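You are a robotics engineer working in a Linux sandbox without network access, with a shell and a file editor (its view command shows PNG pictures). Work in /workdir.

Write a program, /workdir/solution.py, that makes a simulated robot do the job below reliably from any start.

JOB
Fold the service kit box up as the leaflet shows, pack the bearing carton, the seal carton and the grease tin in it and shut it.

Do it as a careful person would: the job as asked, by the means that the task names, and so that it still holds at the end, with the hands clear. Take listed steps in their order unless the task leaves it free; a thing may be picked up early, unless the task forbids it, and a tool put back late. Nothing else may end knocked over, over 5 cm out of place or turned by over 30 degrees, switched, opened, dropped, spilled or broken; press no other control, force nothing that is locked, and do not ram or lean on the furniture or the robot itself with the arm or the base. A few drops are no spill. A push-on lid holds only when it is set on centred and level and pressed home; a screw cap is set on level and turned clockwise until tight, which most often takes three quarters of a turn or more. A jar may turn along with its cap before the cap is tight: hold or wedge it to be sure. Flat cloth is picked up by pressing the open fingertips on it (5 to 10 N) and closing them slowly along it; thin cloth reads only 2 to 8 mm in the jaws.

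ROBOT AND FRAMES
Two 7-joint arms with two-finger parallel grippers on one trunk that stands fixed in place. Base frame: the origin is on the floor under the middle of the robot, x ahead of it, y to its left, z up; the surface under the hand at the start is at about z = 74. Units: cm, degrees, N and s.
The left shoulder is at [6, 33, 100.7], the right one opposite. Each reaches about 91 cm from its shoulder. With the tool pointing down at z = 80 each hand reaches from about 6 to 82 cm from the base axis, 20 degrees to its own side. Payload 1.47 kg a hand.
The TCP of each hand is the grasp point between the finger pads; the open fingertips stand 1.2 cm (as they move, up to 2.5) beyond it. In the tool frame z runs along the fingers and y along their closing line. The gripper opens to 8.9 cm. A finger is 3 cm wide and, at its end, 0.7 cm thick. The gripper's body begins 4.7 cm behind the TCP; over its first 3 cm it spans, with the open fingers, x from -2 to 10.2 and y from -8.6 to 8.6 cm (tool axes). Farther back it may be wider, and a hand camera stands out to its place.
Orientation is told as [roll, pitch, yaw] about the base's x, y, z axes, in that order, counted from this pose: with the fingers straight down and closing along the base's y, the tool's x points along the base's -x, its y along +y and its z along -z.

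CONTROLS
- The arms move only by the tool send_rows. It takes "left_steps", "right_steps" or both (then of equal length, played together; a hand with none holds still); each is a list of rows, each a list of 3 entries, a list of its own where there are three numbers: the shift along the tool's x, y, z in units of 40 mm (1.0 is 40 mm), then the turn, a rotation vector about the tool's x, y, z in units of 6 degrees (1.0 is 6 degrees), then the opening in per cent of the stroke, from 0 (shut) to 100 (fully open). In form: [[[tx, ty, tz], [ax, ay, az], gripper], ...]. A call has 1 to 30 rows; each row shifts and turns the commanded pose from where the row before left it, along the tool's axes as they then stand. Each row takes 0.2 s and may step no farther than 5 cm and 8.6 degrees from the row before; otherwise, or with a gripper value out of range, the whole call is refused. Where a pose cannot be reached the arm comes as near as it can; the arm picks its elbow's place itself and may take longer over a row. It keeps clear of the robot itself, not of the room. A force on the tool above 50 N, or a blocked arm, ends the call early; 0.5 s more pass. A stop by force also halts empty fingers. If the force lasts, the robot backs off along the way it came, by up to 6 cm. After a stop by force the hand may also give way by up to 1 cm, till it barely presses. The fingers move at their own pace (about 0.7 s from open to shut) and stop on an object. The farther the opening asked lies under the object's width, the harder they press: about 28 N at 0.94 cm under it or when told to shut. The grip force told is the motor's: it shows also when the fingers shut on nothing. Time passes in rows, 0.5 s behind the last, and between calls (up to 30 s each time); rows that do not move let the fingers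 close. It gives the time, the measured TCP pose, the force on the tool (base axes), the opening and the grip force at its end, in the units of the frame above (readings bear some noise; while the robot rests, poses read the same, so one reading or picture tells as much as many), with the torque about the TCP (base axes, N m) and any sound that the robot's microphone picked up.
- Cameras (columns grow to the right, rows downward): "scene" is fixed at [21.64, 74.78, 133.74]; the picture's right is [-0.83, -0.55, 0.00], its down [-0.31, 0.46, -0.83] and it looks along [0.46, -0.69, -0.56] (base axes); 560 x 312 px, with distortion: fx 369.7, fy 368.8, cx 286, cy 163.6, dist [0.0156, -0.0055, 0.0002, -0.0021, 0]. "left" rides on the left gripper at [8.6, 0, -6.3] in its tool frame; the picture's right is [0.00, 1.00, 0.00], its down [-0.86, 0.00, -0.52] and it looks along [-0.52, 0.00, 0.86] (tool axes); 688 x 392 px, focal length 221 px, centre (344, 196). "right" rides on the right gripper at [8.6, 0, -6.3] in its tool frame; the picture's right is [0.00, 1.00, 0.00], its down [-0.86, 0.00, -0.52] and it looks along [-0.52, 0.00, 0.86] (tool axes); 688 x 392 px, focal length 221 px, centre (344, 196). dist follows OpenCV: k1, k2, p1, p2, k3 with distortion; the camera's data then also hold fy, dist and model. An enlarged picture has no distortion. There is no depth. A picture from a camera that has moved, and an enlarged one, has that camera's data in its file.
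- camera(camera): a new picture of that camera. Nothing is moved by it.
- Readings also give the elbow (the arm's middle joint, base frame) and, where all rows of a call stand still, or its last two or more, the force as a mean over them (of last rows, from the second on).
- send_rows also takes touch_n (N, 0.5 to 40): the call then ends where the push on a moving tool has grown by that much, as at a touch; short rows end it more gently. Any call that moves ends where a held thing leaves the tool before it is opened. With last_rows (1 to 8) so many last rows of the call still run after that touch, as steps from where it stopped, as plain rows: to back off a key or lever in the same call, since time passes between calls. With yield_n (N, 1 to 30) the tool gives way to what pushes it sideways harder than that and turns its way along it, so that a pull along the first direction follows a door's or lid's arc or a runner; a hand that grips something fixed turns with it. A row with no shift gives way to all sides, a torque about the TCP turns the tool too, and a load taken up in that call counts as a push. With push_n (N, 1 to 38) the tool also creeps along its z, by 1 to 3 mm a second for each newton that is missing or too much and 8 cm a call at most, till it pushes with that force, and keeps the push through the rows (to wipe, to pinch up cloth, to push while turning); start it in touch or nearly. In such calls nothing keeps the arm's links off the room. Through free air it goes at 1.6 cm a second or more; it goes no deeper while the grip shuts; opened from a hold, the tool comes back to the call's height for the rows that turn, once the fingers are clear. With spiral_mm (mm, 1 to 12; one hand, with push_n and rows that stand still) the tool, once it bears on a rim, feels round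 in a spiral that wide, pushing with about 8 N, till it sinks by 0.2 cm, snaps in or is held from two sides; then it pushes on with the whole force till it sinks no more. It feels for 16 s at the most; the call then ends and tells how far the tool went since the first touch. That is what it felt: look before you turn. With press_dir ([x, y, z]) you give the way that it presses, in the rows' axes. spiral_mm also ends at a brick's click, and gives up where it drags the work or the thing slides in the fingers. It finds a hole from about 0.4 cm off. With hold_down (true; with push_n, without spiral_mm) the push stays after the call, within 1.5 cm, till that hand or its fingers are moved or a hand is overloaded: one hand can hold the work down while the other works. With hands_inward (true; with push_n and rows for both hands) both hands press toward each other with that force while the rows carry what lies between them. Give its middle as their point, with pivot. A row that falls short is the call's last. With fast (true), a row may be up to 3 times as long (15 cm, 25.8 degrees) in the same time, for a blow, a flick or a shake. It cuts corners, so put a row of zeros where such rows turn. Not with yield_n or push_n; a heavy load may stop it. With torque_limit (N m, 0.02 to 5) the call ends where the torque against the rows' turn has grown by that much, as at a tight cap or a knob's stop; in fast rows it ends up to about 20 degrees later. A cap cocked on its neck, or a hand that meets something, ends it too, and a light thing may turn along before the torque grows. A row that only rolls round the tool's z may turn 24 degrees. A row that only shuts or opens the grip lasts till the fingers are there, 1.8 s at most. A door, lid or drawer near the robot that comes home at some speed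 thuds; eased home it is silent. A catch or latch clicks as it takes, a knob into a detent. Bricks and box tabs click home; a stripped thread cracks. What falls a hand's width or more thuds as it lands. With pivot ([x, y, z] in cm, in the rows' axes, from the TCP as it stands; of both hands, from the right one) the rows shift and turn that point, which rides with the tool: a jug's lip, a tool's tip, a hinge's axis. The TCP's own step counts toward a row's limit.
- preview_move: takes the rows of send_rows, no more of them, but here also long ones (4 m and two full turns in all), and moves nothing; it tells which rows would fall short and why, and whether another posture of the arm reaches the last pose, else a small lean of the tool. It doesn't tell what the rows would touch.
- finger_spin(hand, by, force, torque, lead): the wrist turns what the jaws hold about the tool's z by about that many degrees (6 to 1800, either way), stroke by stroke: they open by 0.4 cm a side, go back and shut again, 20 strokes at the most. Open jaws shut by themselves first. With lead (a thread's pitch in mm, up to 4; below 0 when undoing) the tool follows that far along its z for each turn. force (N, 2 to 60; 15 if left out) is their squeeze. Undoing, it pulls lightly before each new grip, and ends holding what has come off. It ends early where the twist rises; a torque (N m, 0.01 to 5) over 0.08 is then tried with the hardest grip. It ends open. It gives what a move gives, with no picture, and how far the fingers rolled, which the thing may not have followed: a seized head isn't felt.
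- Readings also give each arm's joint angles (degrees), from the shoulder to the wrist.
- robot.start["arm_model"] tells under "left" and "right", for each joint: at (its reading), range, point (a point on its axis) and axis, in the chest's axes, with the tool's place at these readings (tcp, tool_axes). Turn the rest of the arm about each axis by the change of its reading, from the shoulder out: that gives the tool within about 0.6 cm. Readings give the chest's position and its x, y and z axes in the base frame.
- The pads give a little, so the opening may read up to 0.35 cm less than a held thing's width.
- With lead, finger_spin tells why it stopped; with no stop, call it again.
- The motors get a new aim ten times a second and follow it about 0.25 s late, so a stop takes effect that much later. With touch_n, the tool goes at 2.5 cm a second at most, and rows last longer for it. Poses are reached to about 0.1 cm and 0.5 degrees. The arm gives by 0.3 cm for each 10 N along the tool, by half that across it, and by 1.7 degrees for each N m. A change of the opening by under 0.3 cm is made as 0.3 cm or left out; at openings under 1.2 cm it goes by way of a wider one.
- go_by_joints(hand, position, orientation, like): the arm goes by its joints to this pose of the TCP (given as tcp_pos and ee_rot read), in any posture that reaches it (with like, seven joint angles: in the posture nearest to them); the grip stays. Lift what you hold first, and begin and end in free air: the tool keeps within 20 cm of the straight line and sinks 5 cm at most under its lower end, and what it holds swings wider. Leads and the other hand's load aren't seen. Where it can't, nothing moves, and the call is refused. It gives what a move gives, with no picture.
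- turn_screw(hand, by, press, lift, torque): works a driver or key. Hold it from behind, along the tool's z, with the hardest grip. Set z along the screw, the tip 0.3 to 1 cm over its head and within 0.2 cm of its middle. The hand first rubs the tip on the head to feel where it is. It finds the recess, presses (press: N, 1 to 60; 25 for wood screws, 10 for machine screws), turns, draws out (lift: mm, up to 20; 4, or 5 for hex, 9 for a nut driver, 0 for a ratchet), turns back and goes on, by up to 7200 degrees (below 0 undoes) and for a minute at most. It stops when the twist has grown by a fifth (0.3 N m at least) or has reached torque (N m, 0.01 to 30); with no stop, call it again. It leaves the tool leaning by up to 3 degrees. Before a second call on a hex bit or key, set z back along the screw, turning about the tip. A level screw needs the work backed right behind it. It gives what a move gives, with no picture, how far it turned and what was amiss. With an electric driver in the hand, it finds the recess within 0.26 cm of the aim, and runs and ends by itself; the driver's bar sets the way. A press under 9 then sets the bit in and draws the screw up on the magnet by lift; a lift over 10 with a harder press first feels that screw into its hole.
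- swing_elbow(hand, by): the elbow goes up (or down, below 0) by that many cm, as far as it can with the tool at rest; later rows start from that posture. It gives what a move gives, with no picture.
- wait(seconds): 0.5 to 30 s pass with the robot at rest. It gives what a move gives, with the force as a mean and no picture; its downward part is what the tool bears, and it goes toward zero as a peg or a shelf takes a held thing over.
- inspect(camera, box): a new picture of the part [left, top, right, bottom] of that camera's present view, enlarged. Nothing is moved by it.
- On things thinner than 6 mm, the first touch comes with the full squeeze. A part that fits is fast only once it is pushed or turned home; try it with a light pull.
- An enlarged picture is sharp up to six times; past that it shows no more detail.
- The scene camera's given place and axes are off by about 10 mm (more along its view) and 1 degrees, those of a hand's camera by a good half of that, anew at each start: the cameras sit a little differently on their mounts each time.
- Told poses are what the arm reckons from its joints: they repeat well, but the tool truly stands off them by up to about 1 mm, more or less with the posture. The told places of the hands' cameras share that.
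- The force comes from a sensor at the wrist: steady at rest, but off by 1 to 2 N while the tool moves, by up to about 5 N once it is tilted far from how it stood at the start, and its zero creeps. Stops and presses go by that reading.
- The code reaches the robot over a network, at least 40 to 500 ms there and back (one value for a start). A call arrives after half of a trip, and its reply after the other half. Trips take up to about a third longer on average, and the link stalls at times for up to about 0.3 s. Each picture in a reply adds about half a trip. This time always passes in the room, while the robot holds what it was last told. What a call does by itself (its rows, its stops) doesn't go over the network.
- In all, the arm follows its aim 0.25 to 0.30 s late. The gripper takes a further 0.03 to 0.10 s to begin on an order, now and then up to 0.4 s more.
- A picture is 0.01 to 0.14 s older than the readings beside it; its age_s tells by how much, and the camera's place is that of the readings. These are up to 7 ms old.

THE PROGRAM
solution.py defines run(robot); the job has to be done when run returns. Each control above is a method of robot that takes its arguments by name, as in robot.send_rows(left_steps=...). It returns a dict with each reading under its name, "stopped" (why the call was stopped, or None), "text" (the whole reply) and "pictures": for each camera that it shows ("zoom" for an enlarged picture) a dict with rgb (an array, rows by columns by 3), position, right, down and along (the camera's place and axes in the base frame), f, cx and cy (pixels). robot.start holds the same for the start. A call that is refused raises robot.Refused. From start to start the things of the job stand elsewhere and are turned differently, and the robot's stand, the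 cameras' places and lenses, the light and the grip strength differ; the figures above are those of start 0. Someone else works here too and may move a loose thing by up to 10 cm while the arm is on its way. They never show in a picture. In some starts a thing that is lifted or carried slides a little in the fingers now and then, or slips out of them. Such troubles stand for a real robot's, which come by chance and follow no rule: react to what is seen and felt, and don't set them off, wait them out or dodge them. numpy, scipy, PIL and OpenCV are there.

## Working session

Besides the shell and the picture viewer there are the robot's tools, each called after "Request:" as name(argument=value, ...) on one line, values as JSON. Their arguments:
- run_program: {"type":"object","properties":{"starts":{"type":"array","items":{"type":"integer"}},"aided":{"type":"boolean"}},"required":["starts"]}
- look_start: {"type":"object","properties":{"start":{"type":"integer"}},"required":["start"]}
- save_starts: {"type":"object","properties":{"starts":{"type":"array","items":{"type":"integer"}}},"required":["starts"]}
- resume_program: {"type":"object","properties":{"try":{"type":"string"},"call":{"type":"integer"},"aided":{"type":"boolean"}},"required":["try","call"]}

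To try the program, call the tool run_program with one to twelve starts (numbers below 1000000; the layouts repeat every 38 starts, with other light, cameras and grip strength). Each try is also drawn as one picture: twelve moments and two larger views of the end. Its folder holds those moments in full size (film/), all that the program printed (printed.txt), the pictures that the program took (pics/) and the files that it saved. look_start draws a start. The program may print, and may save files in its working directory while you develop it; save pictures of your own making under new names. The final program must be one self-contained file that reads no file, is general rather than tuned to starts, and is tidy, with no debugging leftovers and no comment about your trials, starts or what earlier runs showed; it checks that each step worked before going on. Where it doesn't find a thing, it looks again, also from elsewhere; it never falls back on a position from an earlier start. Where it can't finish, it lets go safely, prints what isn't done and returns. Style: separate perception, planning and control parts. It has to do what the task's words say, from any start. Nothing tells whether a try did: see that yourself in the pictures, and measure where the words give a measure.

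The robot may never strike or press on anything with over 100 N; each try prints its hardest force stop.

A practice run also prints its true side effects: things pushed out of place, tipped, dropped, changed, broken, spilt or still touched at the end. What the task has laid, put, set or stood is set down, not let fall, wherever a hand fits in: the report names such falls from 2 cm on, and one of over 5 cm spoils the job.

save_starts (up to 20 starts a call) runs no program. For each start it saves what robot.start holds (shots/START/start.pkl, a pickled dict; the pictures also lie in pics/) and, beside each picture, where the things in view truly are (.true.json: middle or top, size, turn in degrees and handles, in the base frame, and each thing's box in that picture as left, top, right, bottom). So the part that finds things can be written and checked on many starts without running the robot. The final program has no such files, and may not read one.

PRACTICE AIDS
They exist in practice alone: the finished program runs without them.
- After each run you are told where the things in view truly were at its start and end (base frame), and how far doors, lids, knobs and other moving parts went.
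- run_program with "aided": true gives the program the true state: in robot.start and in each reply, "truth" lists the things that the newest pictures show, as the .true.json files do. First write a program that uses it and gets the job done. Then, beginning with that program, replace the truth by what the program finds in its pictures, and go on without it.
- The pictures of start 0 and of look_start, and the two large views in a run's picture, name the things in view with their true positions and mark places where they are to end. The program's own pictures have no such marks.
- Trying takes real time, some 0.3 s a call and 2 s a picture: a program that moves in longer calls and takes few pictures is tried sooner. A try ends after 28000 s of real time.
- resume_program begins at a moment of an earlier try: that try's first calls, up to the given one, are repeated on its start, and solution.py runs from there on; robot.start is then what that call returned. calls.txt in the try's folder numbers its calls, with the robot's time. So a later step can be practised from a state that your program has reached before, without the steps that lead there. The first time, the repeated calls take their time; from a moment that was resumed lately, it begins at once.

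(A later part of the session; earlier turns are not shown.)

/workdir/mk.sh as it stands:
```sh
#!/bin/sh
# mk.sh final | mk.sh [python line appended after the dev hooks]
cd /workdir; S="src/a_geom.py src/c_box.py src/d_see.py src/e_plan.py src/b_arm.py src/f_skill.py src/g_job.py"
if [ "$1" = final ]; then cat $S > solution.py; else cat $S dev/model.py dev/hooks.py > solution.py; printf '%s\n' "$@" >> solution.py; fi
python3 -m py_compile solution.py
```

```bash
cd /workdir && ./mk.sh final && wc -l solution.py && python -m pyflakes solution.py; awk 'length>120' solution.py | wc -l; sed -n 1,420p solution.py
```

```text
1907 solution.py
32
import re
from collections import namedtuple
from itertools import product

import cv2
import numpy as np
from scipy.optimize import least_squares
from scipy.spatial.transform import Rotation

# ======================================================================
# Geometry helpers
# ======================================================================

HANDS = ("left", "right")
UP = np.array([0.0, 0.0, 1.0])
TOOL_DOWN = np.diag([-1.0, 1.0, -1.0])
STROKE = 8.88
TIP_THICKNESS = 0.6
TIP_HALF_WIDTH = 1.5


class Trouble(Exception):
    """A step could not be done."""


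def vec(*values):
    return np.array(values, float)


def unit(v):
    v = np.asarray(v, float)
    return v / np.linalg.norm(v)


def sin(degrees):
    return np.sin(np.radians(degrees))


def cos(degrees):
    return np.cos(np.radians(degrees))


def wrap(degrees, period=360.0):
    return (degrees + period / 2) % period - period / 2


def outside(points, zone):
    """How far points lie outside a rectangular zone; below zero inside it."""
    low, high = np.array(zone)
    beyond = np.maximum(low - points[..., :len(low)], points[..., :len(low)] - high)
    return np.linalg.norm(np.maximum(beyond, 0), axis=-1) + np.minimum(beyond.max(-1), 0)


def spun(rotation_vector):
    return cv2.Rodrigues(np.asarray(rotation_vector, float))[0]


def turn(axis, degrees):
    return spun(unit(axis) * np.radians(degrees))


def rotvec(matrix):
    return Rotation.from_matrix(matrix).as_rotvec()


def tool_axes(along, camera_side):
    """Tool axes with the fingers along one direction and the camera toward another."""
    z = unit(along)
    x = unit(np.asarray(camera_side, float) - z * (z @ camera_side))
    return np.column_stack([x, np.cross(z, x), z])


def tip_length(opening):
    """How far the fingertips stand beyond the TCP at this opening."""
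    spread = 3.546 - (STROKE - opening) / 2
    return np.sqrt(5.5 ** 2 - spread ** 2) - 3.004


def tips_at(point, axes, opening=0.0, across=0.0):
    """The pose that puts the fingertips at a point; across picks a place along the tips' width."""
    return point - axes @ (across, 0, tip_length(opening)), axes, opening


def raised(pose, height):
    return (pose[0] + UP * height,) + tuple(pose[1:])


def swung(pose, centre, axis, degrees):
    """A pose turned about a line."""
    rotation = turn(axis, degrees)
    return (centre + rotation @ (pose[0] - centre), rotation @ pose[1]) + tuple(pose[2:])


def between(start, end, step=3.0, angle=8.0, rows=1):
    """Evenly spaced poses on the straight way from one pose to another."""
    (p, a), (q, b) = start[:2], end[:2]
    spin = rotvec(a.T @ b)
    n = int(max(rows, np.ceil(np.linalg.norm(q - p) / step), np.ceil(np.degrees(np.linalg.norm(spin)) / angle)))
    return [(p + (q - p) * k / n, a @ spun(spin * k / n)) + tuple(end[2:])
            for k in range(1, n + 1)]


class Kinematics:
    """One arm's joint model, used to choose plain elbow-up postures."""

    def __init__(self, model, chest, chest_axes):
        axes = np.array(chest_axes, float).T
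        self.at = np.array(model["at"], float)
        self.range = np.array(model["range"], float)
        self.axis = [axes @ unit(a) for a in model["axis"]]
        self.point = [chest + axes @ p for p in model["point"]]
        self.tcp = chest + axes @ model["tcp"]
        self.tool = Rotation.from_matrix(axes @ np.array(model["tool_axes"], float).T).as_matrix()

    def reach(self, position, axes):
        """The line from the shoulder to the wrist for a pose of the tool."""
        return position + axes[:, 2] * ((self.point[5] - self.tcp) @ self.tool[:, 2]) - self.point[1]

    def chain(self, joints):
        """The tool's pose, and a point on each joint's axis with that axis."""
        rotation, shift, hinges = np.eye(3), np.zeros(3), []
        for axis, point, change in zip(self.axis, self.point, joints - self.at):
            hinges.append((rotation @ point + shift, rotation @ axis))
            step = turn(axis, change)
            shift = shift + rotation @ (point - step @ point)
            rotation = rotation @ step
        return rotation @ self.tcp + shift, rotation @ self.tool, hinges

    def forward(self, joints):
        return self.chain(joints)[:2]

    def give(self, joints, force, torque):
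        """Shift (cm) and turn (rad) of the tool under a force (N) and a torque (N m)."""
        tcp, axes, hinges = self.chain(joints)
        jacobian = np.array([np.concatenate([np.cross(a, tcp - p) / 100, a]) for p, a in hinges]).T
        motion = jacobian @ jacobian.T @ np.concatenate([force, torque]) / 950
        along = axes[:, 2] * (axes[:, 2] @ force)
        return 100 * motion[:3] + 0.027 * along + 0.019 * (force - along), motion[3:] + 0.028 * torque

    def posture(self, position, axes):
        """Joint angles that reach the pose with the elbow up and the wrist bent, or None."""
        reach = self.reach(position, axes)
        heading = np.degrees(np.arctan2(reach[1], reach[0]))
        camera = np.degrees(np.arctan2(axes[1, 0], axes[0, 0]))
        mirror = np.sign(self.axis[0][2])
        seed = vec(mirror * heading, 15, 0, 125, 0, 40, mirror * np.clip(wrap(heading - camera), -165, 165))

        def error(joints):
            p, r = self.forward(joints)
            return np.concatenate([p - position, 20 * rotvec(r.T @ axes), 0.001 * (joints - seed)[[2, 4]],
                                   [0.003 * max(20 - joints[5], 0)]])

        fit = least_squares(error, seed, bounds=(self.range[:, 0] + 3, self.range[:, 1] - 3), max_nfev=60)
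        return fit.x if np.abs(fit.fun[:6]).max() < 0.2 else None


# ======================================================================
# The box as a set of hinged panels
# ======================================================================
# In the box's frame u runs away from the robot, v from the front wall to the lid and z up
# from the table. Panels are drawn where they lie in the flat blank.

TABLE = 74.0
CARD = 0.3
SIDE_U, FRONT_V, EAR_V, WALL, LID_V, WING_U, FLAP_V = 9.15, 8.15, 7.82, 3.81, 11.96, 8.7, 27.26
WALL_TOP, WING_DEPTH, FLAP_DEPTH = 0.67, 3.0, 2.93
WALLS = (-SIDE_U, -EAR_V), (SIDE_U, FRONT_V)
SIDES = {1: "far", -1: "near"}
ENDS = {-1: "front", 1: "back"}

Panel = namedtuple("Panel", "parent hinge outward outline")


def blank_panels():
    def across(parent, start, end, *half_widths):
        half = list(zip(half_widths, (start, end)))
        return Panel(parent, vec(0, start, CARD / 2), vec(0, np.sign(end - start), 0),
                     np.array(half + [(-u, v) for u, v in half[::-1]]))

    panels = {
        "base": across(None, -FRONT_V, FRONT_V, SIDE_U, SIDE_U),
        "front wall": across("base", -FRONT_V, -FRONT_V - WALL, 9.25, 9.25),
        "wall top": across("front wall", -FRONT_V - WALL, -FRONT_V - WALL - WALL_TOP, 8.85, 8.85),
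        "inner wall": across("wall top", -FRONT_V - WALL - WALL_TOP, -16.3, 8.8, 8.62),
        "back wall": across("base", FRONT_V, LID_V, 9.25, 9.25),
        "lid": across("back wall", LID_V, FLAP_V, WING_U, WING_U),
        "flap": across("lid", FLAP_V, FLAP_V + FLAP_DEPTH, 8.16, 7.1),
    }
    for k, side in SIDES.items():
        def mirrored(*outline):
            return np.array(outline) * (k, 1)

        rim = 12.92
        panels[f"{side} side"] = Panel("base", vec(k * SIDE_U, 0, CARD / 2), vec(k, 0, 0),
                                       mirrored((SIDE_U, -EAR_V), (rim, -EAR_V), (rim, EAR_V), (SIDE_U, EAR_V)))
        for e, end in ((-1, -12.75), (1, 12.34)):
            panels[f"{side} {ENDS[e]} ear"] = Panel(
                f"{side} side", vec(0, e * EAR_V, CARD / 2), vec(0, e, 0),
                mirrored((9.4, e * EAR_V), (12.74, e * EAR_V), (12.74, end - 2 * e), (11.75, end), (9.4, end)))
        panels[f"{side} wing"] = Panel(
            "lid", vec(k * WING_U, 0, CARD / 2), vec(k, 0, 0),
            mirrored((WING_U, 12.6), (9.75, 13.1), (10.6, 13.85), (11.3, 14.85), (11.7, 16.1), (11.7, 25.4), (WING_U, 26.53)))
        panels[f"{side} tab"] = Panel("inner wall", vec(0, -16.3, CARD / 2), vec(0, -1, 0),
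                                      mirrored((3.3, -16.3), (6.8, -16.3), (6.6, -16.6), (3.5, -16.6)))
    return panels


PANELS = blank_panels()


class Box:
    """Where the box lies (x, y, yaw), which side its lid is on and how far each crease is folded."""

    def __init__(self, place, lid_side, angles=None):
        self.place, self.lid_side = np.array(place, float), lid_side
        self.angles = {**dict.fromkeys(PANELS, 0.0), **(angles or {})}
        self.origin = vec(*self.place[:2], TABLE)
        self.axes = turn(UP, self.place[2]) * (1, lid_side, 1)

    def at(self, place):
        return Box(place, self.lid_side, self.angles)

    def folded(self, angles):
        return Box(self.place, self.lid_side, {**self.angles, **angles})

    def point(self, u, v, z=0.0):
        return self.origin + self.axes @ (u, v, z)

    def direction(self, u, v, z=0.0):
        return self.axes @ (u, v, z)

    def local(self, points):
        return (points - self.origin) @ self.axes

    def frames(self):
        """For each panel, the matrix and the shift that take it from the flat blank into the room."""
        frames = {None: (self.axes, self.origin)}
        for name, panel in PANELS.items():
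            matrix, shift = frames[panel.parent]
            fold = spun(vec(panel.outward[1], -panel.outward[0], 0) * np.radians(self.angles[name]))
            frames[name] = matrix @ fold, shift + matrix @ (panel.hinge - fold @ panel.hinge)
        return frames

    def corners(self):
        """The corners of each panel, of both its faces."""
        frames = self.frames()
        return {name: prism(panel.outline, 0, CARD) @ frames[name][0].T + frames[name][1]
                for name, panel in PANELS.items()}


def prism(outline, bottom, top):
    return np.vstack([np.c_[outline, np.full(len(outline), z)] for z in (bottom, top)])


def rim_points(panel, spacing=0.6):
    """Points along a panel's outline, with the outline's outward normal at each."""
    points, normals = [], []
    for start, end in zip(panel.outline, np.roll(panel.outline, -1, 0)):
        count = int(np.linalg.norm(end - start) / spacing)
        normal = unit((end - start)[::-1] * (1, -1))
        normal *= np.sign(normal @ (start - panel.outline.mean(0)))
        points += [(*(start + (end - start) * (i + 1) / (count + 1)), 0) for i in range(count)]
        normals += [(*normal, 0)] * count
    return np.array(points), np.array(normals)


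RIMS = {name: rim_points(panel) for name, panel in PANELS.items()}


# ======================================================================
# Perception
# ======================================================================

def sample(image, pixels):
    """Read an image at pixel places; outside it reads zero."""
    pixels = np.clip(pixels - 0.5, -9, 9999).astype(np.float32)
    grid = pixels if pixels.ndim == 3 else pixels[None]
    return cv2.remap(image.astype(np.float32), grid[..., 0], grid[..., 1], cv2.INTER_LINEAR).reshape(pixels.shape[:-1])


def balanced(rgb, table=(73, 96, 130)):
    """A picture with most of its colour cast taken out, going by the blue of the table."""
    r, g, b = cv2.split(rgb)
    blue = (b > 1.3 * r + 10) & (b > 1.1 * g)
    gain = (table / np.median(rgb[blue] + 0.5, axis=0)) ** 0.6 if blue.mean() > 0.05 else np.ones(3)
    return rgb * np.float32(gain / gain.mean())


class Picture:
    """A hand camera's picture with its colour classes. The mount is that camera's correction."""

    def __init__(self, data, mount):
        self.mount = mount
        self.told = np.array(data["position"], float), np.column_stack([data[k] for k in ("right", "down", "along")])
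        self.focal, self.centre = data["f"], vec(data["cx"], data["cy"])
        self.rgb = balanced(np.asarray(data["rgb"], np.float32))
        r, g, b = cv2.split(cv2.GaussianBlur(self.rgb, (0, 0), 0.6))
        self.table = (b > 1.2 * r + 4) & (b > 1.08 * g)
        self.card = (r > 30) & (b < 0.72 * r) & (b > 0.33 * g) & (g > 0.6 * r) & (g < 0.95 * r)
        self.blueness = b - 0.5 * r

    def camera(self):
        position, axes = self.told
        return position + axes @ self.mount[:3], axes @ spun(np.radians(self.mount[3:]))

    def project(self, points):
        position, axes = self.camera()
        local = (points - position) @ axes
        return self.centre + self.focal * local[..., :2] / np.maximum(local[..., 2:], 0.05)

    def on_plane(self, pixels, z):
        position, axes = self.camera()
        rays = (pixels - self.centre) / self.focal @ axes[:, :2].T + axes[:, 2]
        return position + rays * (z - position[2]) / np.minimum(rays[..., 2:], -1e-3)

    def ignore_floor(self, edge):
        """The floor before the table's edge has much the colour of card."""
        self.card &= self.on_plane(np.indices(self.card.shape[::-1]).T + 0.5, TABLE)[..., 0] > edge - 0.5

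    def blobs(self, kind):
        """The pixels of each patch of this kind's colour: under more or less glare, with its label, with its dark sides."""
        white = self.rgb.min(2)
        shades = [kind.colour(*cv2.split(self.rgb - glare * white[..., None])) for glare in (0, 0.4, 0.7)]
        patches = [(shade, np.uint8(shade), 5) for shade in shades]
        if not kind.round:
            label = cv2.dilate(np.uint8(white > np.maximum(0.72 * self.rgb.max(2), 50)), np.ones((3, 3))) > self.table
            patches += [(shades[1], cv2.morphologyEx(np.uint8(shades[0] | more), cv2.MORPH_OPEN, np.ones((size, size))), 1)
                        for more, size in ((label, 3), (~(self.table | self.card), 4))]
        for coloured, mask, gap in patches:
            count, labels = cv2.connectedComponents(cv2.dilate(mask, np.ones((gap, gap))))
            for label in np.nonzero(np.bincount(labels[coloured & (mask > 0)], minlength=count) > 25)[0]:
                yield np.argwhere((labels == label) & (mask > 0))[:, ::-1] + 0.5

    def draw(self, solids):
        """The mask of some convex solids, each given by its corners."""
        mask = np.zeros(self.card.shape, np.uint8)
        for corners in solids:
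            hull = cv2.convexHull(np.rint(8 * np.clip(self.project(corners) - 0.5, -3e4, 3e4)).astype(np.int32))
            cv2.fillConvexPoly(mask, hull, 1, shift=3)
        return mask


class Outline:
    """The box's outline as a picture should show it, matched with the edges between card and table."""

    def __init__(self, box, picture, reach):
        self.picture = picture
        names, points, pixels, normals = self.expected(box)
        steps = np.arange(-reach - 4, reach + 4.1, 0.5)
        line = pixels[:, None] + normals[:, None] * steps[:, None]
        blue, table, card = (sample(image, line) for image in (picture.blueness, picture.table, picture.card))
        inside, outside, middle = blue[:, 4:-12], blue[:, 12:-4], slice(8, -8)
        fitting = (table[:, 13:-3] > 0.9) & (card[:, :-16] + card[:, 4:-12] > 0.9) & (inside < 0.4 * outside)
        rise = (blue[:, 9:-7] - blue[:, 7:-9]) * fitting / (1 + (steps[middle] / reach) ** 2)
        best, rows = rise.argmax(1), np.arange(len(rise))
        around = (rows[:, None], best[:, None] + np.arange(4, 13))
        level = (blue[around] - blue[around][:, :1]) / np.maximum(blue[around][:, -1:] - blue[around][:, :1], 1)
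        offset = steps[middle][best] + 1.9 - 0.5 * np.clip(level, 0, 1).sum(1)
        found = rise[rows, best] > 3
        centre = len(steps) // 2
        wrong = ~found & ((table[:, centre - 6] > 0.9) | (card[:, centre + 6] > 0.9))
        self.found, self.wrong = int(found.sum()), int(wrong.sum())
        self.names, self.points, self.normals = names[found], points[found], normals[found]
        self.edges = (pixels * normals).sum(1)[found] + offset[found]

    def expected(self, box):
        """Points on the box's outline: their panels, flat places, pixels and outward directions."""
        picture, frames, corners = self.picture, box.frames(), box.corners()
        eye, axes = picture.camera()
        parts = []
        for name, (flat, normals) in RIMS.items():
            matrix, shift = frames[name]
            view = (eye - shift) @ matrix - flat - UP * CARD / 2
            flat = flat + UP * CARD * ((view[:, 2] > 0) != ((view * normals).sum(1) > 0))[:, None]
            world = flat @ matrix.T + shift
            pixels = picture.project(world)
            across = (picture.project(world + 0.05 * np.cross(UP, normals) @ matrix.T) - pixels)[:, ::-1] * (1, -1)
            across /= np.linalg.norm(across, axis=1, keepdims=True) + 1e-9
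            inner = picture.project(world + (corners[name].mean(0) - world) * 0.05)
            across *= np.sign(((pixels - inner) * across).sum(1, keepdims=True))
            ahead = ((world - eye) @ axes[:, 2] > 3) & (np.abs(pixels - picture.centre) < picture.centre - 6).all(1)
            parts.append((np.full(len(flat), name)[ahead], flat[ahead], pixels[ahead], across[ahead]))
        names, points, pixels, normals = map(np.concatenate, zip(*parts))
        names, points, pixels, normals = (np.concatenate([a, b]) for a, b in zip(
            (names, points, pixels, normals), (["base"], [vec(0, 0, 0)], [vec(-99, -99)], [vec(1, 0)])))
        mask = picture.draw(corners.values())
        free = sample(mask, pixels + 2 * normals) + sample(mask, pixels + 5 * normals) < 0.5
        return names[free], points[free], pixels[free], normals[free]

    def misses(self, frames):
        """How many pixels each matched point lies off its edge."""
        world = np.zeros_like(self.points)
        for name in set(self.names):
            own = self.names == name
            world[own] = self.points[own] @ frames[name][0].T + frames[name][1]
        return (self.picture.project(world) * self.normals).sum(1) - self.edges


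def fit_box(box, pictures, doubts, mounts=(), reaches=(12, 8, 5, 3, 2)):
    """Fit the box's place, the creases named in doubts (degrees) and the given camera mounts.

    Gives the box, the number of outline points that agree with it and the number that do not."""
    names = list(doubts)
    prior = np.concatenate([box.place, [box.angles[name] for name in names], np.zeros(6 * len(mounts))])
    spread = np.concatenate([(2, 2, 5), list(doubts.values()), np.full(6 * len(mounts), 0.6)])
    values = np.concatenate([prior[:3 + len(names)], *mounts])

    def apply(values):
        for mount, part in zip(mounts, values[3 + len(names):].reshape(-1, 6)):
            mount[:] = part
        return box.at(values[:3]).folded(dict(zip(names, values[3:])))

    def misses(values):
        frames = apply(values).frames()
        return np.concatenate([outline.misses(frames) for outline in outlines])

    for reach in reaches:
        outlines = [Outline(apply(values), picture, reach) for picture in pictures]
        error = misses(values)
        slopes = np.array([(misses(values + 1e-3 * one) - error) / 1e-3 for one in np.eye(len(values))]).T
python3.13: No module named pyflakes
```

```bash
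cd /workdir && sed -n 420,900p solution.py
```

```text
        slopes = np.array([(misses(values + 1e-3 * one) - error) / 1e-3 for one in np.eye(len(values))]).T
        change = np.zeros(len(values))
        for width in np.geomspace(reach, 0.25 * reach, 6):
            weighted = slopes.T / (1 + ((error + slopes @ change) / width) ** 2) ** 2
            change = np.linalg.solve(weighted @ slopes + np.diag(spread ** -2.0),
                                     (prior - values) / spread ** 2 - weighted @ error)
        values = values + change
    close = int((np.abs(misses(values)) < 1.2).sum())
    return apply(values), close, sum(outline.found + outline.wrong for outline in outlines) - close


class Ground:
    """A map of the table's plane: what the pictures show at each cell."""

    CELL = 0.5
    CORNER = vec(0, -70)
    SHAPE = 200, 280

    def __init__(self, pictures):
        cells = np.dstack([self.CORNER + self.CELL * np.indices(self.SHAPE).transpose(1, 2, 0), np.full(self.SHAPE, TABLE)])
        self.table, self.card = (sum(sample(getattr(picture, kind), picture.project(cells)) for picture in pictures)
                                 for kind in ("table", "card"))
        self.seen = cv2.morphologyEx(np.uint8(self.table > 0.5), cv2.MORPH_OPEN, np.ones((3, 3)))
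        votes = self.table[:, 30:-30].mean(1)
        rise = votes[33:123] - votes[27:117]
        row = 30 + np.argmax(rise >= 0.6 * rise.max())
        self.first_row = row + np.argmax(votes[row:] >= 0.5 * votes[row + 6])
        self.edge = self.CORNER[0] + self.CELL * self.first_row

    def places(self, box, yaws):
        """Rough places at which the box's flat shape best matches the card on the map."""
        evidence = (self.card - self.table) / np.maximum(self.card + self.table, 1)
        evidence = cv2.copyMakeBorder(evidence.astype(np.float32), *[70] * 4, cv2.BORDER_CONSTANT)
        matches = []
        for yaw in yaws:
            shape = np.zeros((141, 141), np.uint8)
            for corners in box.at((0, 0, yaw)).corners().values():
                cv2.fillConvexPoly(shape, cv2.convexHull(np.rint(corners[:, 1::-1] / self.CELL + 70).astype(np.int32)), 1)
            scores = cv2.matchTemplate(evidence, 2.0 * np.float32(shape) - cv2.dilate(shape, np.ones((9, 9))), cv2.TM_CCORR)
            _, score, _, cell = cv2.minMaxLoc(scores)
            matches.append((score, *(self.CORNER + self.CELL * vec(*cell[::-1])), yaw))
        return max(matches)[1:]

    def clear(self, box, things):
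        """The cells known to be table top: seen as such, or under the blank or a thing."""
        covered = np.zeros_like(self.seen)
        for corners in [*box.corners().values(), *(thing.corners() for thing in things)]:
            cv2.fillConvexPoly(covered, cv2.convexHull(self.cells(corners)[:, ::-1].astype(np.int32)), 1)
        known = cv2.morphologyEx(self.seen | cv2.dilate(covered, np.ones((5, 5))), cv2.MORPH_CLOSE, np.ones((7, 7)))
        known[:self.first_row] = 0
        return known > 0

    @classmethod
    def cells(cls, points):
        return np.clip(np.rint((points[..., :2] - cls.CORNER) / cls.CELL), 0, np.array(cls.SHAPE) - 1).astype(int)


Kind = namedtuple("Kind", "name width height round colour")
KINDS = (
    Kind("bearing carton", 5.0, 1.7, False, lambda r, g, b: (r > 1.75 * g) & (r > 1.6 * b) & (g < 1.5 * b + 8) & (r > 30)),
    Kind("seal carton", 4.4, 1.6, False, lambda r, g, b: (g > 1.25 * r + 2) & (g > 1.05 * b) & (g > 18)),
    Kind("grease tin", 4.5, 1.7, True, lambda r, g, b: (b < 0.45 * g) & (g - b > 0.7 * (r - b)) & (r > 80)),
)


class Thing:
    """One of the things to be packed, with the middle of its underside at foot. On its edge, its top faces along yaw."""

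    def __init__(self, kind, foot, yaw, on_edge=False):
        self.kind, self.foot, self.yaw, self.on_edge = kind, np.array(foot, float), yaw, on_edge

    def corners(self, top_only=False):
        kind = self.kind
        angles = self.yaw + (np.arange(0, 360, 10) if kind.round else np.arange(45, 360, 90))
        outline = np.c_[cos(angles), sin(angles)] * kind.width / (2 if kind.round else np.sqrt(2))
        return self.foot + prism(outline, kind.height - 0.1 if top_only else 0, kind.height)


def find_thing(kind, pictures):
    """The thing of this kind that the pictures show most clearly, or None."""
    angles = np.arange(0, 360, 10)
    ways = np.array([cos(angles), sin(angles)])
    best, best_doubt = None, np.inf
    for picture in pictures:
        for pixels in picture.blobs(kind):
            extent = (pixels @ ways).max(0) + 0.4
            guess = picture.on_plane((pixels.min(0) + pixels.max(0)) / 2, TABLE + kind.height)
            scale = np.linalg.norm(guess - picture.camera()[0]) / picture.focal
            if not (5 < guess[0] < 100 and abs(guess[1]) < 70 and 2.5 < scale * np.ptp(pixels, axis=0).max() < 14):
                continue

            def misses(values, top_only):
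                shown = picture.project(Thing(kind, values[:3], values[3]).corners(top_only))
                return np.append((shown @ ways).max(0) - extent, (values[2] - TABLE) / 0.15)

            guesses = [(0, True)] if kind.round else product((0, 30, 60), (True, False))
            fit = min((least_squares(misses, [*guess[:2], TABLE, yaw], args=(top_only,), max_nfev=25)
                       for yaw, top_only in guesses), key=lambda f: f.cost)
            miss = np.sqrt(np.mean(fit.fun ** 2))
            if miss < 0.8 + 0.06 / scale and (miss + 1) * scale < best_doubt:
                best, best_doubt = Thing(kind, fit.x[:3], fit.x[3]), (miss + 1) * scale
    return best


def find_on_edge(kind, picture, box, near):
    """A thing that has tumbled off a wall near a point and stands on its edge, facing away from that wall."""
    def from_walls(point):
        return abs(outside(box.local(point), WALLS))

    patches = []
    for pixels in picture.blobs(kind):
        centre, size, angle = cv2.minAreaRect(np.float32(picture.on_plane(pixels, TABLE + 4)[:, :2]))
        distance = np.linalg.norm(centre - near[:2])
        if 3.5 < max(size) < 9 and distance < 8:
            patches.append((distance + min(size), vec(*centre, TABLE), angle + 90 * (size[0] > size[1])))
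    if not patches:
        return None
    _, centre, yaw = min(patches, key=lambda patch: patch[0])
    yaw = max(yaw, yaw + 180, key=lambda yaw: from_walls(centre + vec(cos(yaw), sin(yaw), 0)))
    return Thing(kind, centre, yaw, on_edge=True)


def scan_crease(box, name, pictures, low, high):
    """The angle of one crease at which the box covers most card and least table."""
    evidence = [np.float32(picture.card) - picture.table for picture in pictures]

    def score(angle):
        solids = box.folded({name: angle}).corners().values()
        return sum(shown[picture.draw(solids) > 0].sum() for picture, shown in zip(pictures, evidence))

    return max(np.arange(low, high + 1, 4.0), key=score)


def scan_ear(box, name, pictures):
    """The angle at which an ear best explains card over the table, a shaded face and a dark cut edge."""
    flat = RIMS[name][0]
    rim = flat[(np.abs(flat[:, 0]) > 11.8) & (np.abs(flat[:, 1]) > EAR_V + 0.8)] + UP * CARD / 2
    angles, scores = np.arange(-64, 101, 4.0), 0
    frames = [box.folded({name: angle}).frames()[name] for angle in angles]
    solids = [prism(PANELS[name].outline, 0, CARD) @ matrix.T + shift for matrix, shift in frames]
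    edges = np.array([rim @ matrix.T + shift for matrix, shift in frames])
    for picture in pictures:
        red, _, blue = cv2.split(picture.rgb)
        free = picture.draw(corners for other, corners in box.corners().items() if other != name) == 0
        shade = np.clip(0.75 - red / np.median(red[picture.card]), -0.45, 0.35) * (red > 1.25 * blue + 3)
        evidence = free * (np.float32(picture.card) - picture.table) + shade
        pixel = np.linalg.norm(solids[-1].mean(0) - picture.camera()[0]) / picture.focal
        disc = cv2.getStructuringElement(cv2.MORPH_ELLIPSE, (11, 11))
        dark = 1 - red / (cv2.morphologyEx(red, cv2.MORPH_CLOSE, disc) + 10)
        dark *= cv2.dilate(np.uint8(picture.card), np.ones((5, 5))) * ~picture.table * (cv2.blur(red, (9, 9)) > 30)
        scores += 5 * np.sqrt(sample(cv2.GaussianBlur(dark, (0, 0), 1.2), picture.project(edges))).mean(1)
        scores += pixel ** 2 * np.array([evidence[picture.draw([solid]) > 0].sum() for solid in solids])
    return angles[np.argmax(scores)]


class Eyes:
    """What the two hand cameras have shown of the box, the things and the table."""

    def __init__(self, robot):
        self.robot = robot
        self.mounts = {hand: np.zeros(6) for hand in HANDS}
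        self.pictures = [Picture(robot.start["pictures"][hand], self.mounts[hand]) for hand in HANDS]
        self.box, self.things = None, {}
        self.clear, self.edge = None, 0.0
        self.fixed = set()

    def take(self, hands=HANDS):
        self.pictures = [Picture(self.robot.camera(camera=hand)["pictures"][hand], self.mounts[hand]) for hand in hands]
        for picture in self.pictures:
            picture.ignore_floor(self.edge)
        return self.pictures

    def find_blank(self, pictures):
        """Find the flat blank, and learn from it how the cameras sit. Tells whether all pictures agree."""
        edge = Ground(pictures).edge
        for picture in pictures:
            picture.ignore_floor(edge)
        ground, fits = Ground(pictures), []
        for lid_side in (1, -1):
            box = Box((0, 0, 0), lid_side)
            for mount in self.mounts.values():
                mount[:] = 0
            box, good, bad = fit_box(box.at(ground.places(box, range(-90, 90, 5))), pictures, {},
                                     list(self.mounts.values()), (14, 12, 8, 5, 3, 2, 2))
            fits.append((good - bad, good, bad, box, [mount.copy() for mount in self.mounts.values()]))
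        _, good, bad, self.box, mounts = max(fits, key=lambda fit: fit[0])
        for mount, value in zip(self.mounts.values(), mounts):
            mount[:] = value
        return good > 100 and bad < 0.2 * good

    def map_table(self, pictures):
        self.find_things(pictures)
        ground = Ground(pictures)
        self.clear, self.edge = ground.clear(self.box, self.things.values()), ground.edge

    def find_things(self, pictures):
        found = {kind.name: find_thing(kind, pictures) for kind in KINDS}
        found = {name: thing for name, thing in found.items() if thing}
        self.things.update(found)
        return found

    def follow_box(self, scans=(), shapes=({},)):
        """Bring the box up to date with the newest pictures; tells whether they bear it out.

        Scans are (crease, lowest, highest angle); shapes are sets of crease angles to choose from."""
        pictures, known = self.pictures, self.box
        doubts = {name: 4.0 for name, angle in known.angles.items() if angle and "ear" not in name and name not in self.fixed}
        doubts.update({name: 12.0 for name in [*shapes[0], *(scan[0] for scan in scans)]})

        def fitted(box):
            for _ in range(2 if scans else 1):
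                for name, low, high in scans:
                    box = box.folded({name: scan_crease(box, name, pictures, low, high)})
                box, good, bad = fit_box(box, pictures, doubts, reaches=(16, 10, 6, 3, 2))
            return box, good, bad

        for search in (False, True):
            start = known.at(Ground(pictures).places(known, known.place[2] + np.arange(-40, 41, 4))) if search else known
            box, good, bad = max((fitted(start.folded(shape)) for shape in shapes), key=lambda fit: fit[1] - 2 * fit[2])
            self.agreement = good, bad
            if good > 30 and bad < 0.35 * good:
                self.box = box
                return True
        return False

    def expect(self, angles, fixed=False):
        """Take creases to stand at these angles; fixed ones are no longer fitted."""
        self.box = self.box.folded(angles)
        self.fixed |= set(angles) if fixed else set()

    def measure_ear(self, name):
        self.box = self.box.folded({name: scan_ear(self.box, name, self.pictures)})


# ======================================================================
# Planning: tool poses at the box
# ======================================================================

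class Crease:
    """A cross-section through a level crease: s runs inward from it and z up from the table."""

    def __init__(self, origin, inward, camera, length):
        self.origin, self.inward, self.camera, self.length = origin, inward, camera, length

    def direction(self, q):
        return self.inward * q[0] + UP * q[1]

    def point(self, q):
        return self.origin + self.direction(q)

    def section(self, point):
        return vec((point - self.origin) @ self.inward, point[2] - self.origin[2])

    @staticmethod
    def on(angle, radius, out=CARD / 2):
        """A point on the outer face of the panel when it is folded by this angle."""
        return vec(-radius * cos(angle) - out * sin(angle), CARD / 2 + radius * sin(angle) - out * cos(angle))

    def grip(self, q, tilt=0.0, opening=0.0, offset=0.0):
        """The pose with the point that lies offset cm inward along the line of the fingertips at q."""
        axes = tool_axes(-self.inward * sin(tilt) - UP * cos(tilt), self.camera)
        return tips_at(self.point(np.array(q) - offset * vec(cos(tilt), -sin(tilt))), axes, opening)

    def prod(self, q):
        """The pose with the inner corner of the shut fingertips at q."""
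        return self.grip(q, offset=TIP_THICKNESS)

    def span(self, outer, inner):
        """The pose with one fingertip at each of two points."""
        gap = np.array(inner) - outer
        return self.grip(outer, -np.degrees(np.arctan2(gap[1], gap[0])), np.linalg.norm(gap), -np.linalg.norm(gap) / 2)


def crease_of(box, name):
    """The cross-section in which a panel is raised, with the camera on the working hand's side."""
    panel = PANELS[name]
    along, camera, length = {"side": ((0, -3), (0, -1), WALL), "wing": ((0, 22), (0, 1), WING_DEPTH),
                             "wall": ((0, 0), (1, 0), 8.15), "flap": ((0, 0), (1, 0), FLAP_DEPTH)}[name.split()[-1]]
    return Crease(box.point(*(panel.hinge[:2] + along)), -box.direction(*panel.outward), box.direction(*camera), length)


def leaning(box, lean, camera):
    """Tool axes with the wrist leaning by (u, v) for each cm of height and the camera toward (u, v)."""
    return tool_axes(-UP - box.direction(*lean), box.direction(*camera))


def pressing(box, spot, lean, camera):
    """The pose in which the lowest corner of the shut fingertips stands on a spot.

    Close to the robot the hand leans outward, since a straight wrist cannot press evenly."""
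    axes = leaning(box, (max(lean[0], np.interp(box.point(*spot)[0], (39, 48), (0.13, -0.12))), lean[1]), camera)
    return tips_at(box.point(*spot), axes, 0.0, -TIP_HALF_WIDTH * np.sign(axes[2, 0]) * (abs(axes[2, 0]) > 0.02))


def astride_side(box, k, v, lean, opening, outward=0.0):
    """The pose for pinching a side, leaning by degrees toward +v; outward tilts it with the side."""
    axes = leaning(box, (0, np.tan(np.radians(lean))), (0, np.sign(lean)))
    pose = tips_at(box.point(k * SIDE_U, v, 1.5 + TIP_HALF_WIDTH * abs(sin(lean))), axes, opening)
    return tilted_with_side(box, k, pose, outward)


def tilted_with_side(box, k, pose, degrees):
    return swung(pose, box.point(k * SIDE_U, 0, CARD / 2), np.cross(UP, box.direction(k, 0)), degrees)


def astride_front(box, k, opening):
    """The pose for pinching the front wall at one end, leaning toward that end."""
    return tips_at(box.point(6 * k, -EAR_V, 2.1), leaning(box, (0.36 * k, 0), (1, 0)), opening)


def behind_ear(box, k, e, angle, gap=0.0):
    """The pose with one finger's back on an ear at this angle; past 90 the other finger backs the side."""
    hinge, axes = vec(k * SIDE_U, e * EAR_V), leaning(box, (0, 0), (0, e))
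    along, outer = vec(-k * sin(angle), e * cos(angle)), vec(k * cos(angle), e * sin(angle))
    finger = hinge + 2.7 * along + outer * (CARD / 2 + gap + np.abs(outer) @ (TIP_THICKNESS / 2, TIP_HALF_WIDTH))
    face = finger[0] + k * TIP_THICKNESS / 2
    if angle > 90:
        opening = max(k * (hinge[0] - face) + CARD / 2 + np.interp(angle, (95, 125), (1.5, 0.05)) + gap, 0.3)
    else:
        opening = np.interp(angle, (0, 50), (1.5, 4.05 + gap))
    middle = box.point(face + k * opening / 2, finger[1], 2.3)
    return tips_at(tilted_with_side(box, k, (middle, axes), EAR_LEAN)[0],
                   tilted_with_side(box, k, (middle, axes), np.interp(angle, (60, 120), (0, EAR_LEAN)))[1], opening)


def behind_lid(box, wall, lid, radius, lean, gap=0.0):
    """The pose with the shut fingertips on the outside of the lid, radius cm from its crease."""
    along, outer = vec(0, cos(wall + lid), sin(wall + lid)), vec(0, sin(wall + lid), -cos(wall + lid))
    crease = vec(0, FRONT_V + WALL * cos(wall), CARD / 2 + WALL * sin(wall))
    axes = leaning(box, (0, np.tan(np.radians(lean))), (0, -1))
    stand_off = CARD / 2 + gap + TIP_HALF_WIDTH * abs(axes[:, 0] @ box.direction(*outer))
    return tips_at(box.point(*(crease + radius * along + stand_off * outer)), axes)


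# ======================================================================
# Planning: the work place, and ways for the blank and the things
# ======================================================================

EAR_LEAN = 7.0
SLOTS = {"bearing carton": (-3.3, -2.1), "seal carton": (3.6, -2.1), "grease tin": (0.0, 4.3)}
BLANK = (-13.0, -16.6), (13.0, 30.3)
WORK_ZONE = (-19.0, -28.0), (19.0, 39.0)
LID_ZONE = (-14.5, 5.0), (14.5, 36.0)
LOW_CARRY, WALL_CARRY, CARRY_HOVER = 2.6, 4.75, 12.0


class Bench:
    """The free room on the table, and the plans that depend on it."""

    def __init__(self, clear, edge):
        self.edge = edge
        self.room = cv2.distanceTransform(np.uint8(clear), cv2.DIST_L2, 5) * Ground.CELL
        cells = Ground.CORNER + Ground.CELL * np.argwhere(cv2.dilate(np.uint8(clear), np.ones((3, 3))) > clear)
        self.fence = cells[(cells[:, 0] > edge + 25) & (np.abs(cells[:, 1]) < 52)]

    def room_at(self, points):
        return self.room[tuple(Ground.cells(points).T)]

    def work_place(self, lid_side):
        """Where the blank is folded: square to the robot, between both arms and clear of the leaflet."""
        ahead = self.fence[np.abs(self.fence[:, 1] - 2 * lid_side) < 24, 0]
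        return vec(max(min(52.5, ahead.min(initial=99) - 21), self.edge + 14.8), -5.5 * lid_side, 0)

    def slide(self, box, goal):
        """Places on the way to the goal that keep the blank off the leaflet and on the table."""
        def way(pull, share):
            middle = box.place + (goal - box.place) * share + vec(pull, 0, 0)
            return [*np.linspace(box.place, middle, 9)[1:], *np.linspace(middle, goal, 13)[1:]]

        def cost(places):
            boxes = [box.at(place) for place in places]
            gap = min(outside(b.local(np.c_[self.fence, self.fence[:, :1]]), BLANK).min(initial=9) for b in boxes)
            nearest = min(b.point(u, v)[0] for b in boxes for u, v in ((-5, -3), (-5, 20)))
            return -10 * min(gap, 3) + 10 * max(self.edge + 2 - nearest, 0) + np.abs(np.diff(places, axis=0)[:, 0]).sum() / 10

        return min((way(pull, share) for pull in (0, -3, -6)
                    for share in ((0.4, 0.4, 0.4), (0.8, 0, 0), (0, 0, 0.8), (0.8, 0, 0.8))), key=cost)

    def in_the_way(self, points, boxes):
        """Which points lie in the work zone of the last box or in the sweep of the others."""
        return np.any([outside(boxes[-1].local(points), WORK_ZONE) < 0]
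                      + [outside(box.local(points), BLANK) < 4.5 for box in boxes], axis=0)

    def free_spot(self, thing, others, boxes):
        """A near and handy spot to which a thing can be put aside."""
        spots = np.array([(x, y, TABLE) for x in range(30, 67, 2) for y in range(-54, 55, 2)], float)
        good = self.room_at(spots) > 6.5
        for shift in (vec(0, 2.5, 0), vec(0, -2.5, 0), vec(2.5, 0, 0), vec(-2.5, 0, 0)):
            good &= ~self.in_the_way(spots + shift, boxes)
        for other in others:
            good &= np.linalg.norm(spots - other.foot, axis=1) > 10.5
        if not good.any():
            raise Trouble(f"there is no room to put the {thing.kind.name} aside")
        spots = spots[good]
        return spots[(np.linalg.norm(spots - thing.foot, axis=1) + 3 * np.maximum(36 - spots[:, 0], 0)).argmin()]

    def carry_ways(self, box, start, end):
        """The best ways for a thing's foot, with their costs: low over the table, round the raised lid, else over it."""
        vias = [[], [vec(end[0], start[1], TABLE)]]
        for u in (15, -15, 19, -19):
            vias += [[box.point(u, 4.5)], [box.point(u, 36.5), box.point(u, 4.5)]]
        ways = []
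        for via in vias:
            stops = [start, *via, end]
            points = np.vstack([np.linspace(a, b, int(np.linalg.norm(b - a) / 2.5) + 2) for a, b in zip(stops, stops[1:])])
            local, far = box.local(points), np.linalg.norm(points - start, axis=1) > 6
            near_walls = outside(local, BLANK if box.angles["back wall"] < 8 else ((-9.5, -8.5), (9.5, 9))) < 8
            points[:, 2] = TABLE + np.where(near_walls & (box.angles["far side"] > 8), WALL_CARRY, LOW_CARRY)
            over_lid = box.angles["back wall"] >= 8 and (outside(local, LID_ZONE) < 0).any()
            if over_lid:
                points[:, 2] = TABLE + 7 + 19 * sin(box.angles["back wall"])
            tight = np.maximum(4.5 - self.room_at(points[far]), 0).max(initial=0)
            close = max(34 - points[far, 0].min(initial=99), 0)
            ways.append((len(points) / 40 + 8 * over_lid + 0.3 * tight + 0.1 * close, points))
        return sorted(ways, key=lambda way: way[0])[:4]

    def obstacles(self, box, others):
        frames = box.frames()
        clouds = [flat @ frames[name][0].T + frames[name][1] for name, (flat, _) in RIMS.items()]
        clouds = [cloud[cloud[:, 2] > TABLE + 0.6] for cloud in clouds]
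        clouds += [np.c_[self.fence + (0.6 * z, 0), np.full(len(self.fence), TABLE + z)] for z in (1, 6, 11, 16)]
        for other in others:
            top = other.corners()[len(other.corners()) // 2:]
            clouds += [top + (np.roll(top, 1, 0) - top) * share for share in (0, 0.25, 0.5, 0.75)]
        return np.vstack(clouds)


def clear_of_walls(box, thing):
    """A thing on its edge, with its foot shifted to where both open fingers come down on its own side of the walls."""
    axes, side = turn(UP, thing.yaw), np.sign(outside(box.local(thing.foot), WALLS))
    fingers = np.array(list(product((-1, 1), (-1, 1), (0,)))) * (TIP_HALF_WIDTH, thing.kind.width / 2 + 1.7, 0)

    def merit(shift):
        room = side * outside(box.local(thing.foot + (shift + fingers) @ axes.T), WALLS)
        return np.minimum(room, 0.8).sum() - 0.1 * np.linalg.norm(shift)

    shifts = [vec(out, along, 0) for out in np.arange(0, 1.1, 0.2) for along in np.arange(-1.2, 1.3, 0.2)]
    return Thing(thing.kind, thing.foot + axes @ max(shifts, key=merit), thing.yaw, on_edge=True)


class Carry:
    """A way of taking a thing: held low by its sides, with the hand leaning about its closing line."""

    def __init__(self, thing, yaw, end_yaw, lean, way, goal):
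        self.thing, self.yaw, self.end_yaw, self.lean, self.way, self.goal = thing, yaw, end_yaw, lean, way, goal
        self.width = thing.kind.width
        self.axes = tool_axes(vec(-sin(lean), 0, -cos(lean)), vec(1, 0, 0))

    def pose(self, foot, share=0.0):
        """The pose with the thing's foot at a place and this share of the turn made."""
        axes = turn(UP, self.yaw + share * wrap(self.end_yaw - self.yaw)) @ self.axes
        across = 0.0 if self.thing.on_edge else np.clip(self.lean / 35, -1.1, 1.1)
        height = 1.9 if self.thing.on_edge else 0.25 + (TIP_HALF_WIDTH - abs(across)) * abs(sin(self.lean))
        return tips_at(foot + UP * height, axes, self.width, across)[:2]

    def landing(self):
        """The pose just over the goal. A thing on its edge is tipped there so far that it will lie top up."""
        pose = self.pose(self.goal + UP * 1.3, 1)
        return swung(pose, pose[0], pose[1][:, 1], 2.7 * self.lean * self.thing.on_edge)

    def route(self):
        shares = np.interp(range(len(self.way)), (1, np.clip(len(self.way) - 1, 2, 8)), (0, 1))
        return [self.pose(point, share) for point, share in zip(self.way, shares)] + [self.pose(self.way[-1], 1)]

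    def poses(self, foot):
        """All that the hand goes through, from over the thing to over the goal."""
        grab, release = self.pose(foot), raised(self.landing(), -1.3)
        return [raised(grab, CARRY_HOVER), grab, *self.route()[1:-1:2], release, raised(release, CARRY_HOVER)]

    def crowding(self, poses, obstacles):
        """How much room the hand lacks at the start, at the goal and on the way."""
        rooms = (hand_clearance(poses[1], self.width + 2, obstacles), hand_clearance(poses[-2], self.width + 0.9, obstacles),
                 min(hand_clearance(raised(pose, 0.6), self.width, obstacles) for pose in poses[2:-2]))
        return np.maximum(1.2 - np.array(rooms), 0).sum()


def hand_clearance(pose, opening, obstacles):
    """The least distance from the open hand to any of these points."""
    local = (obstacles - pose[0]) @ pose[1]
    local = local[(np.abs(local[:, :2]) < 13).all(1)]
    local[:, 1] = np.abs(local[:, 1])
```

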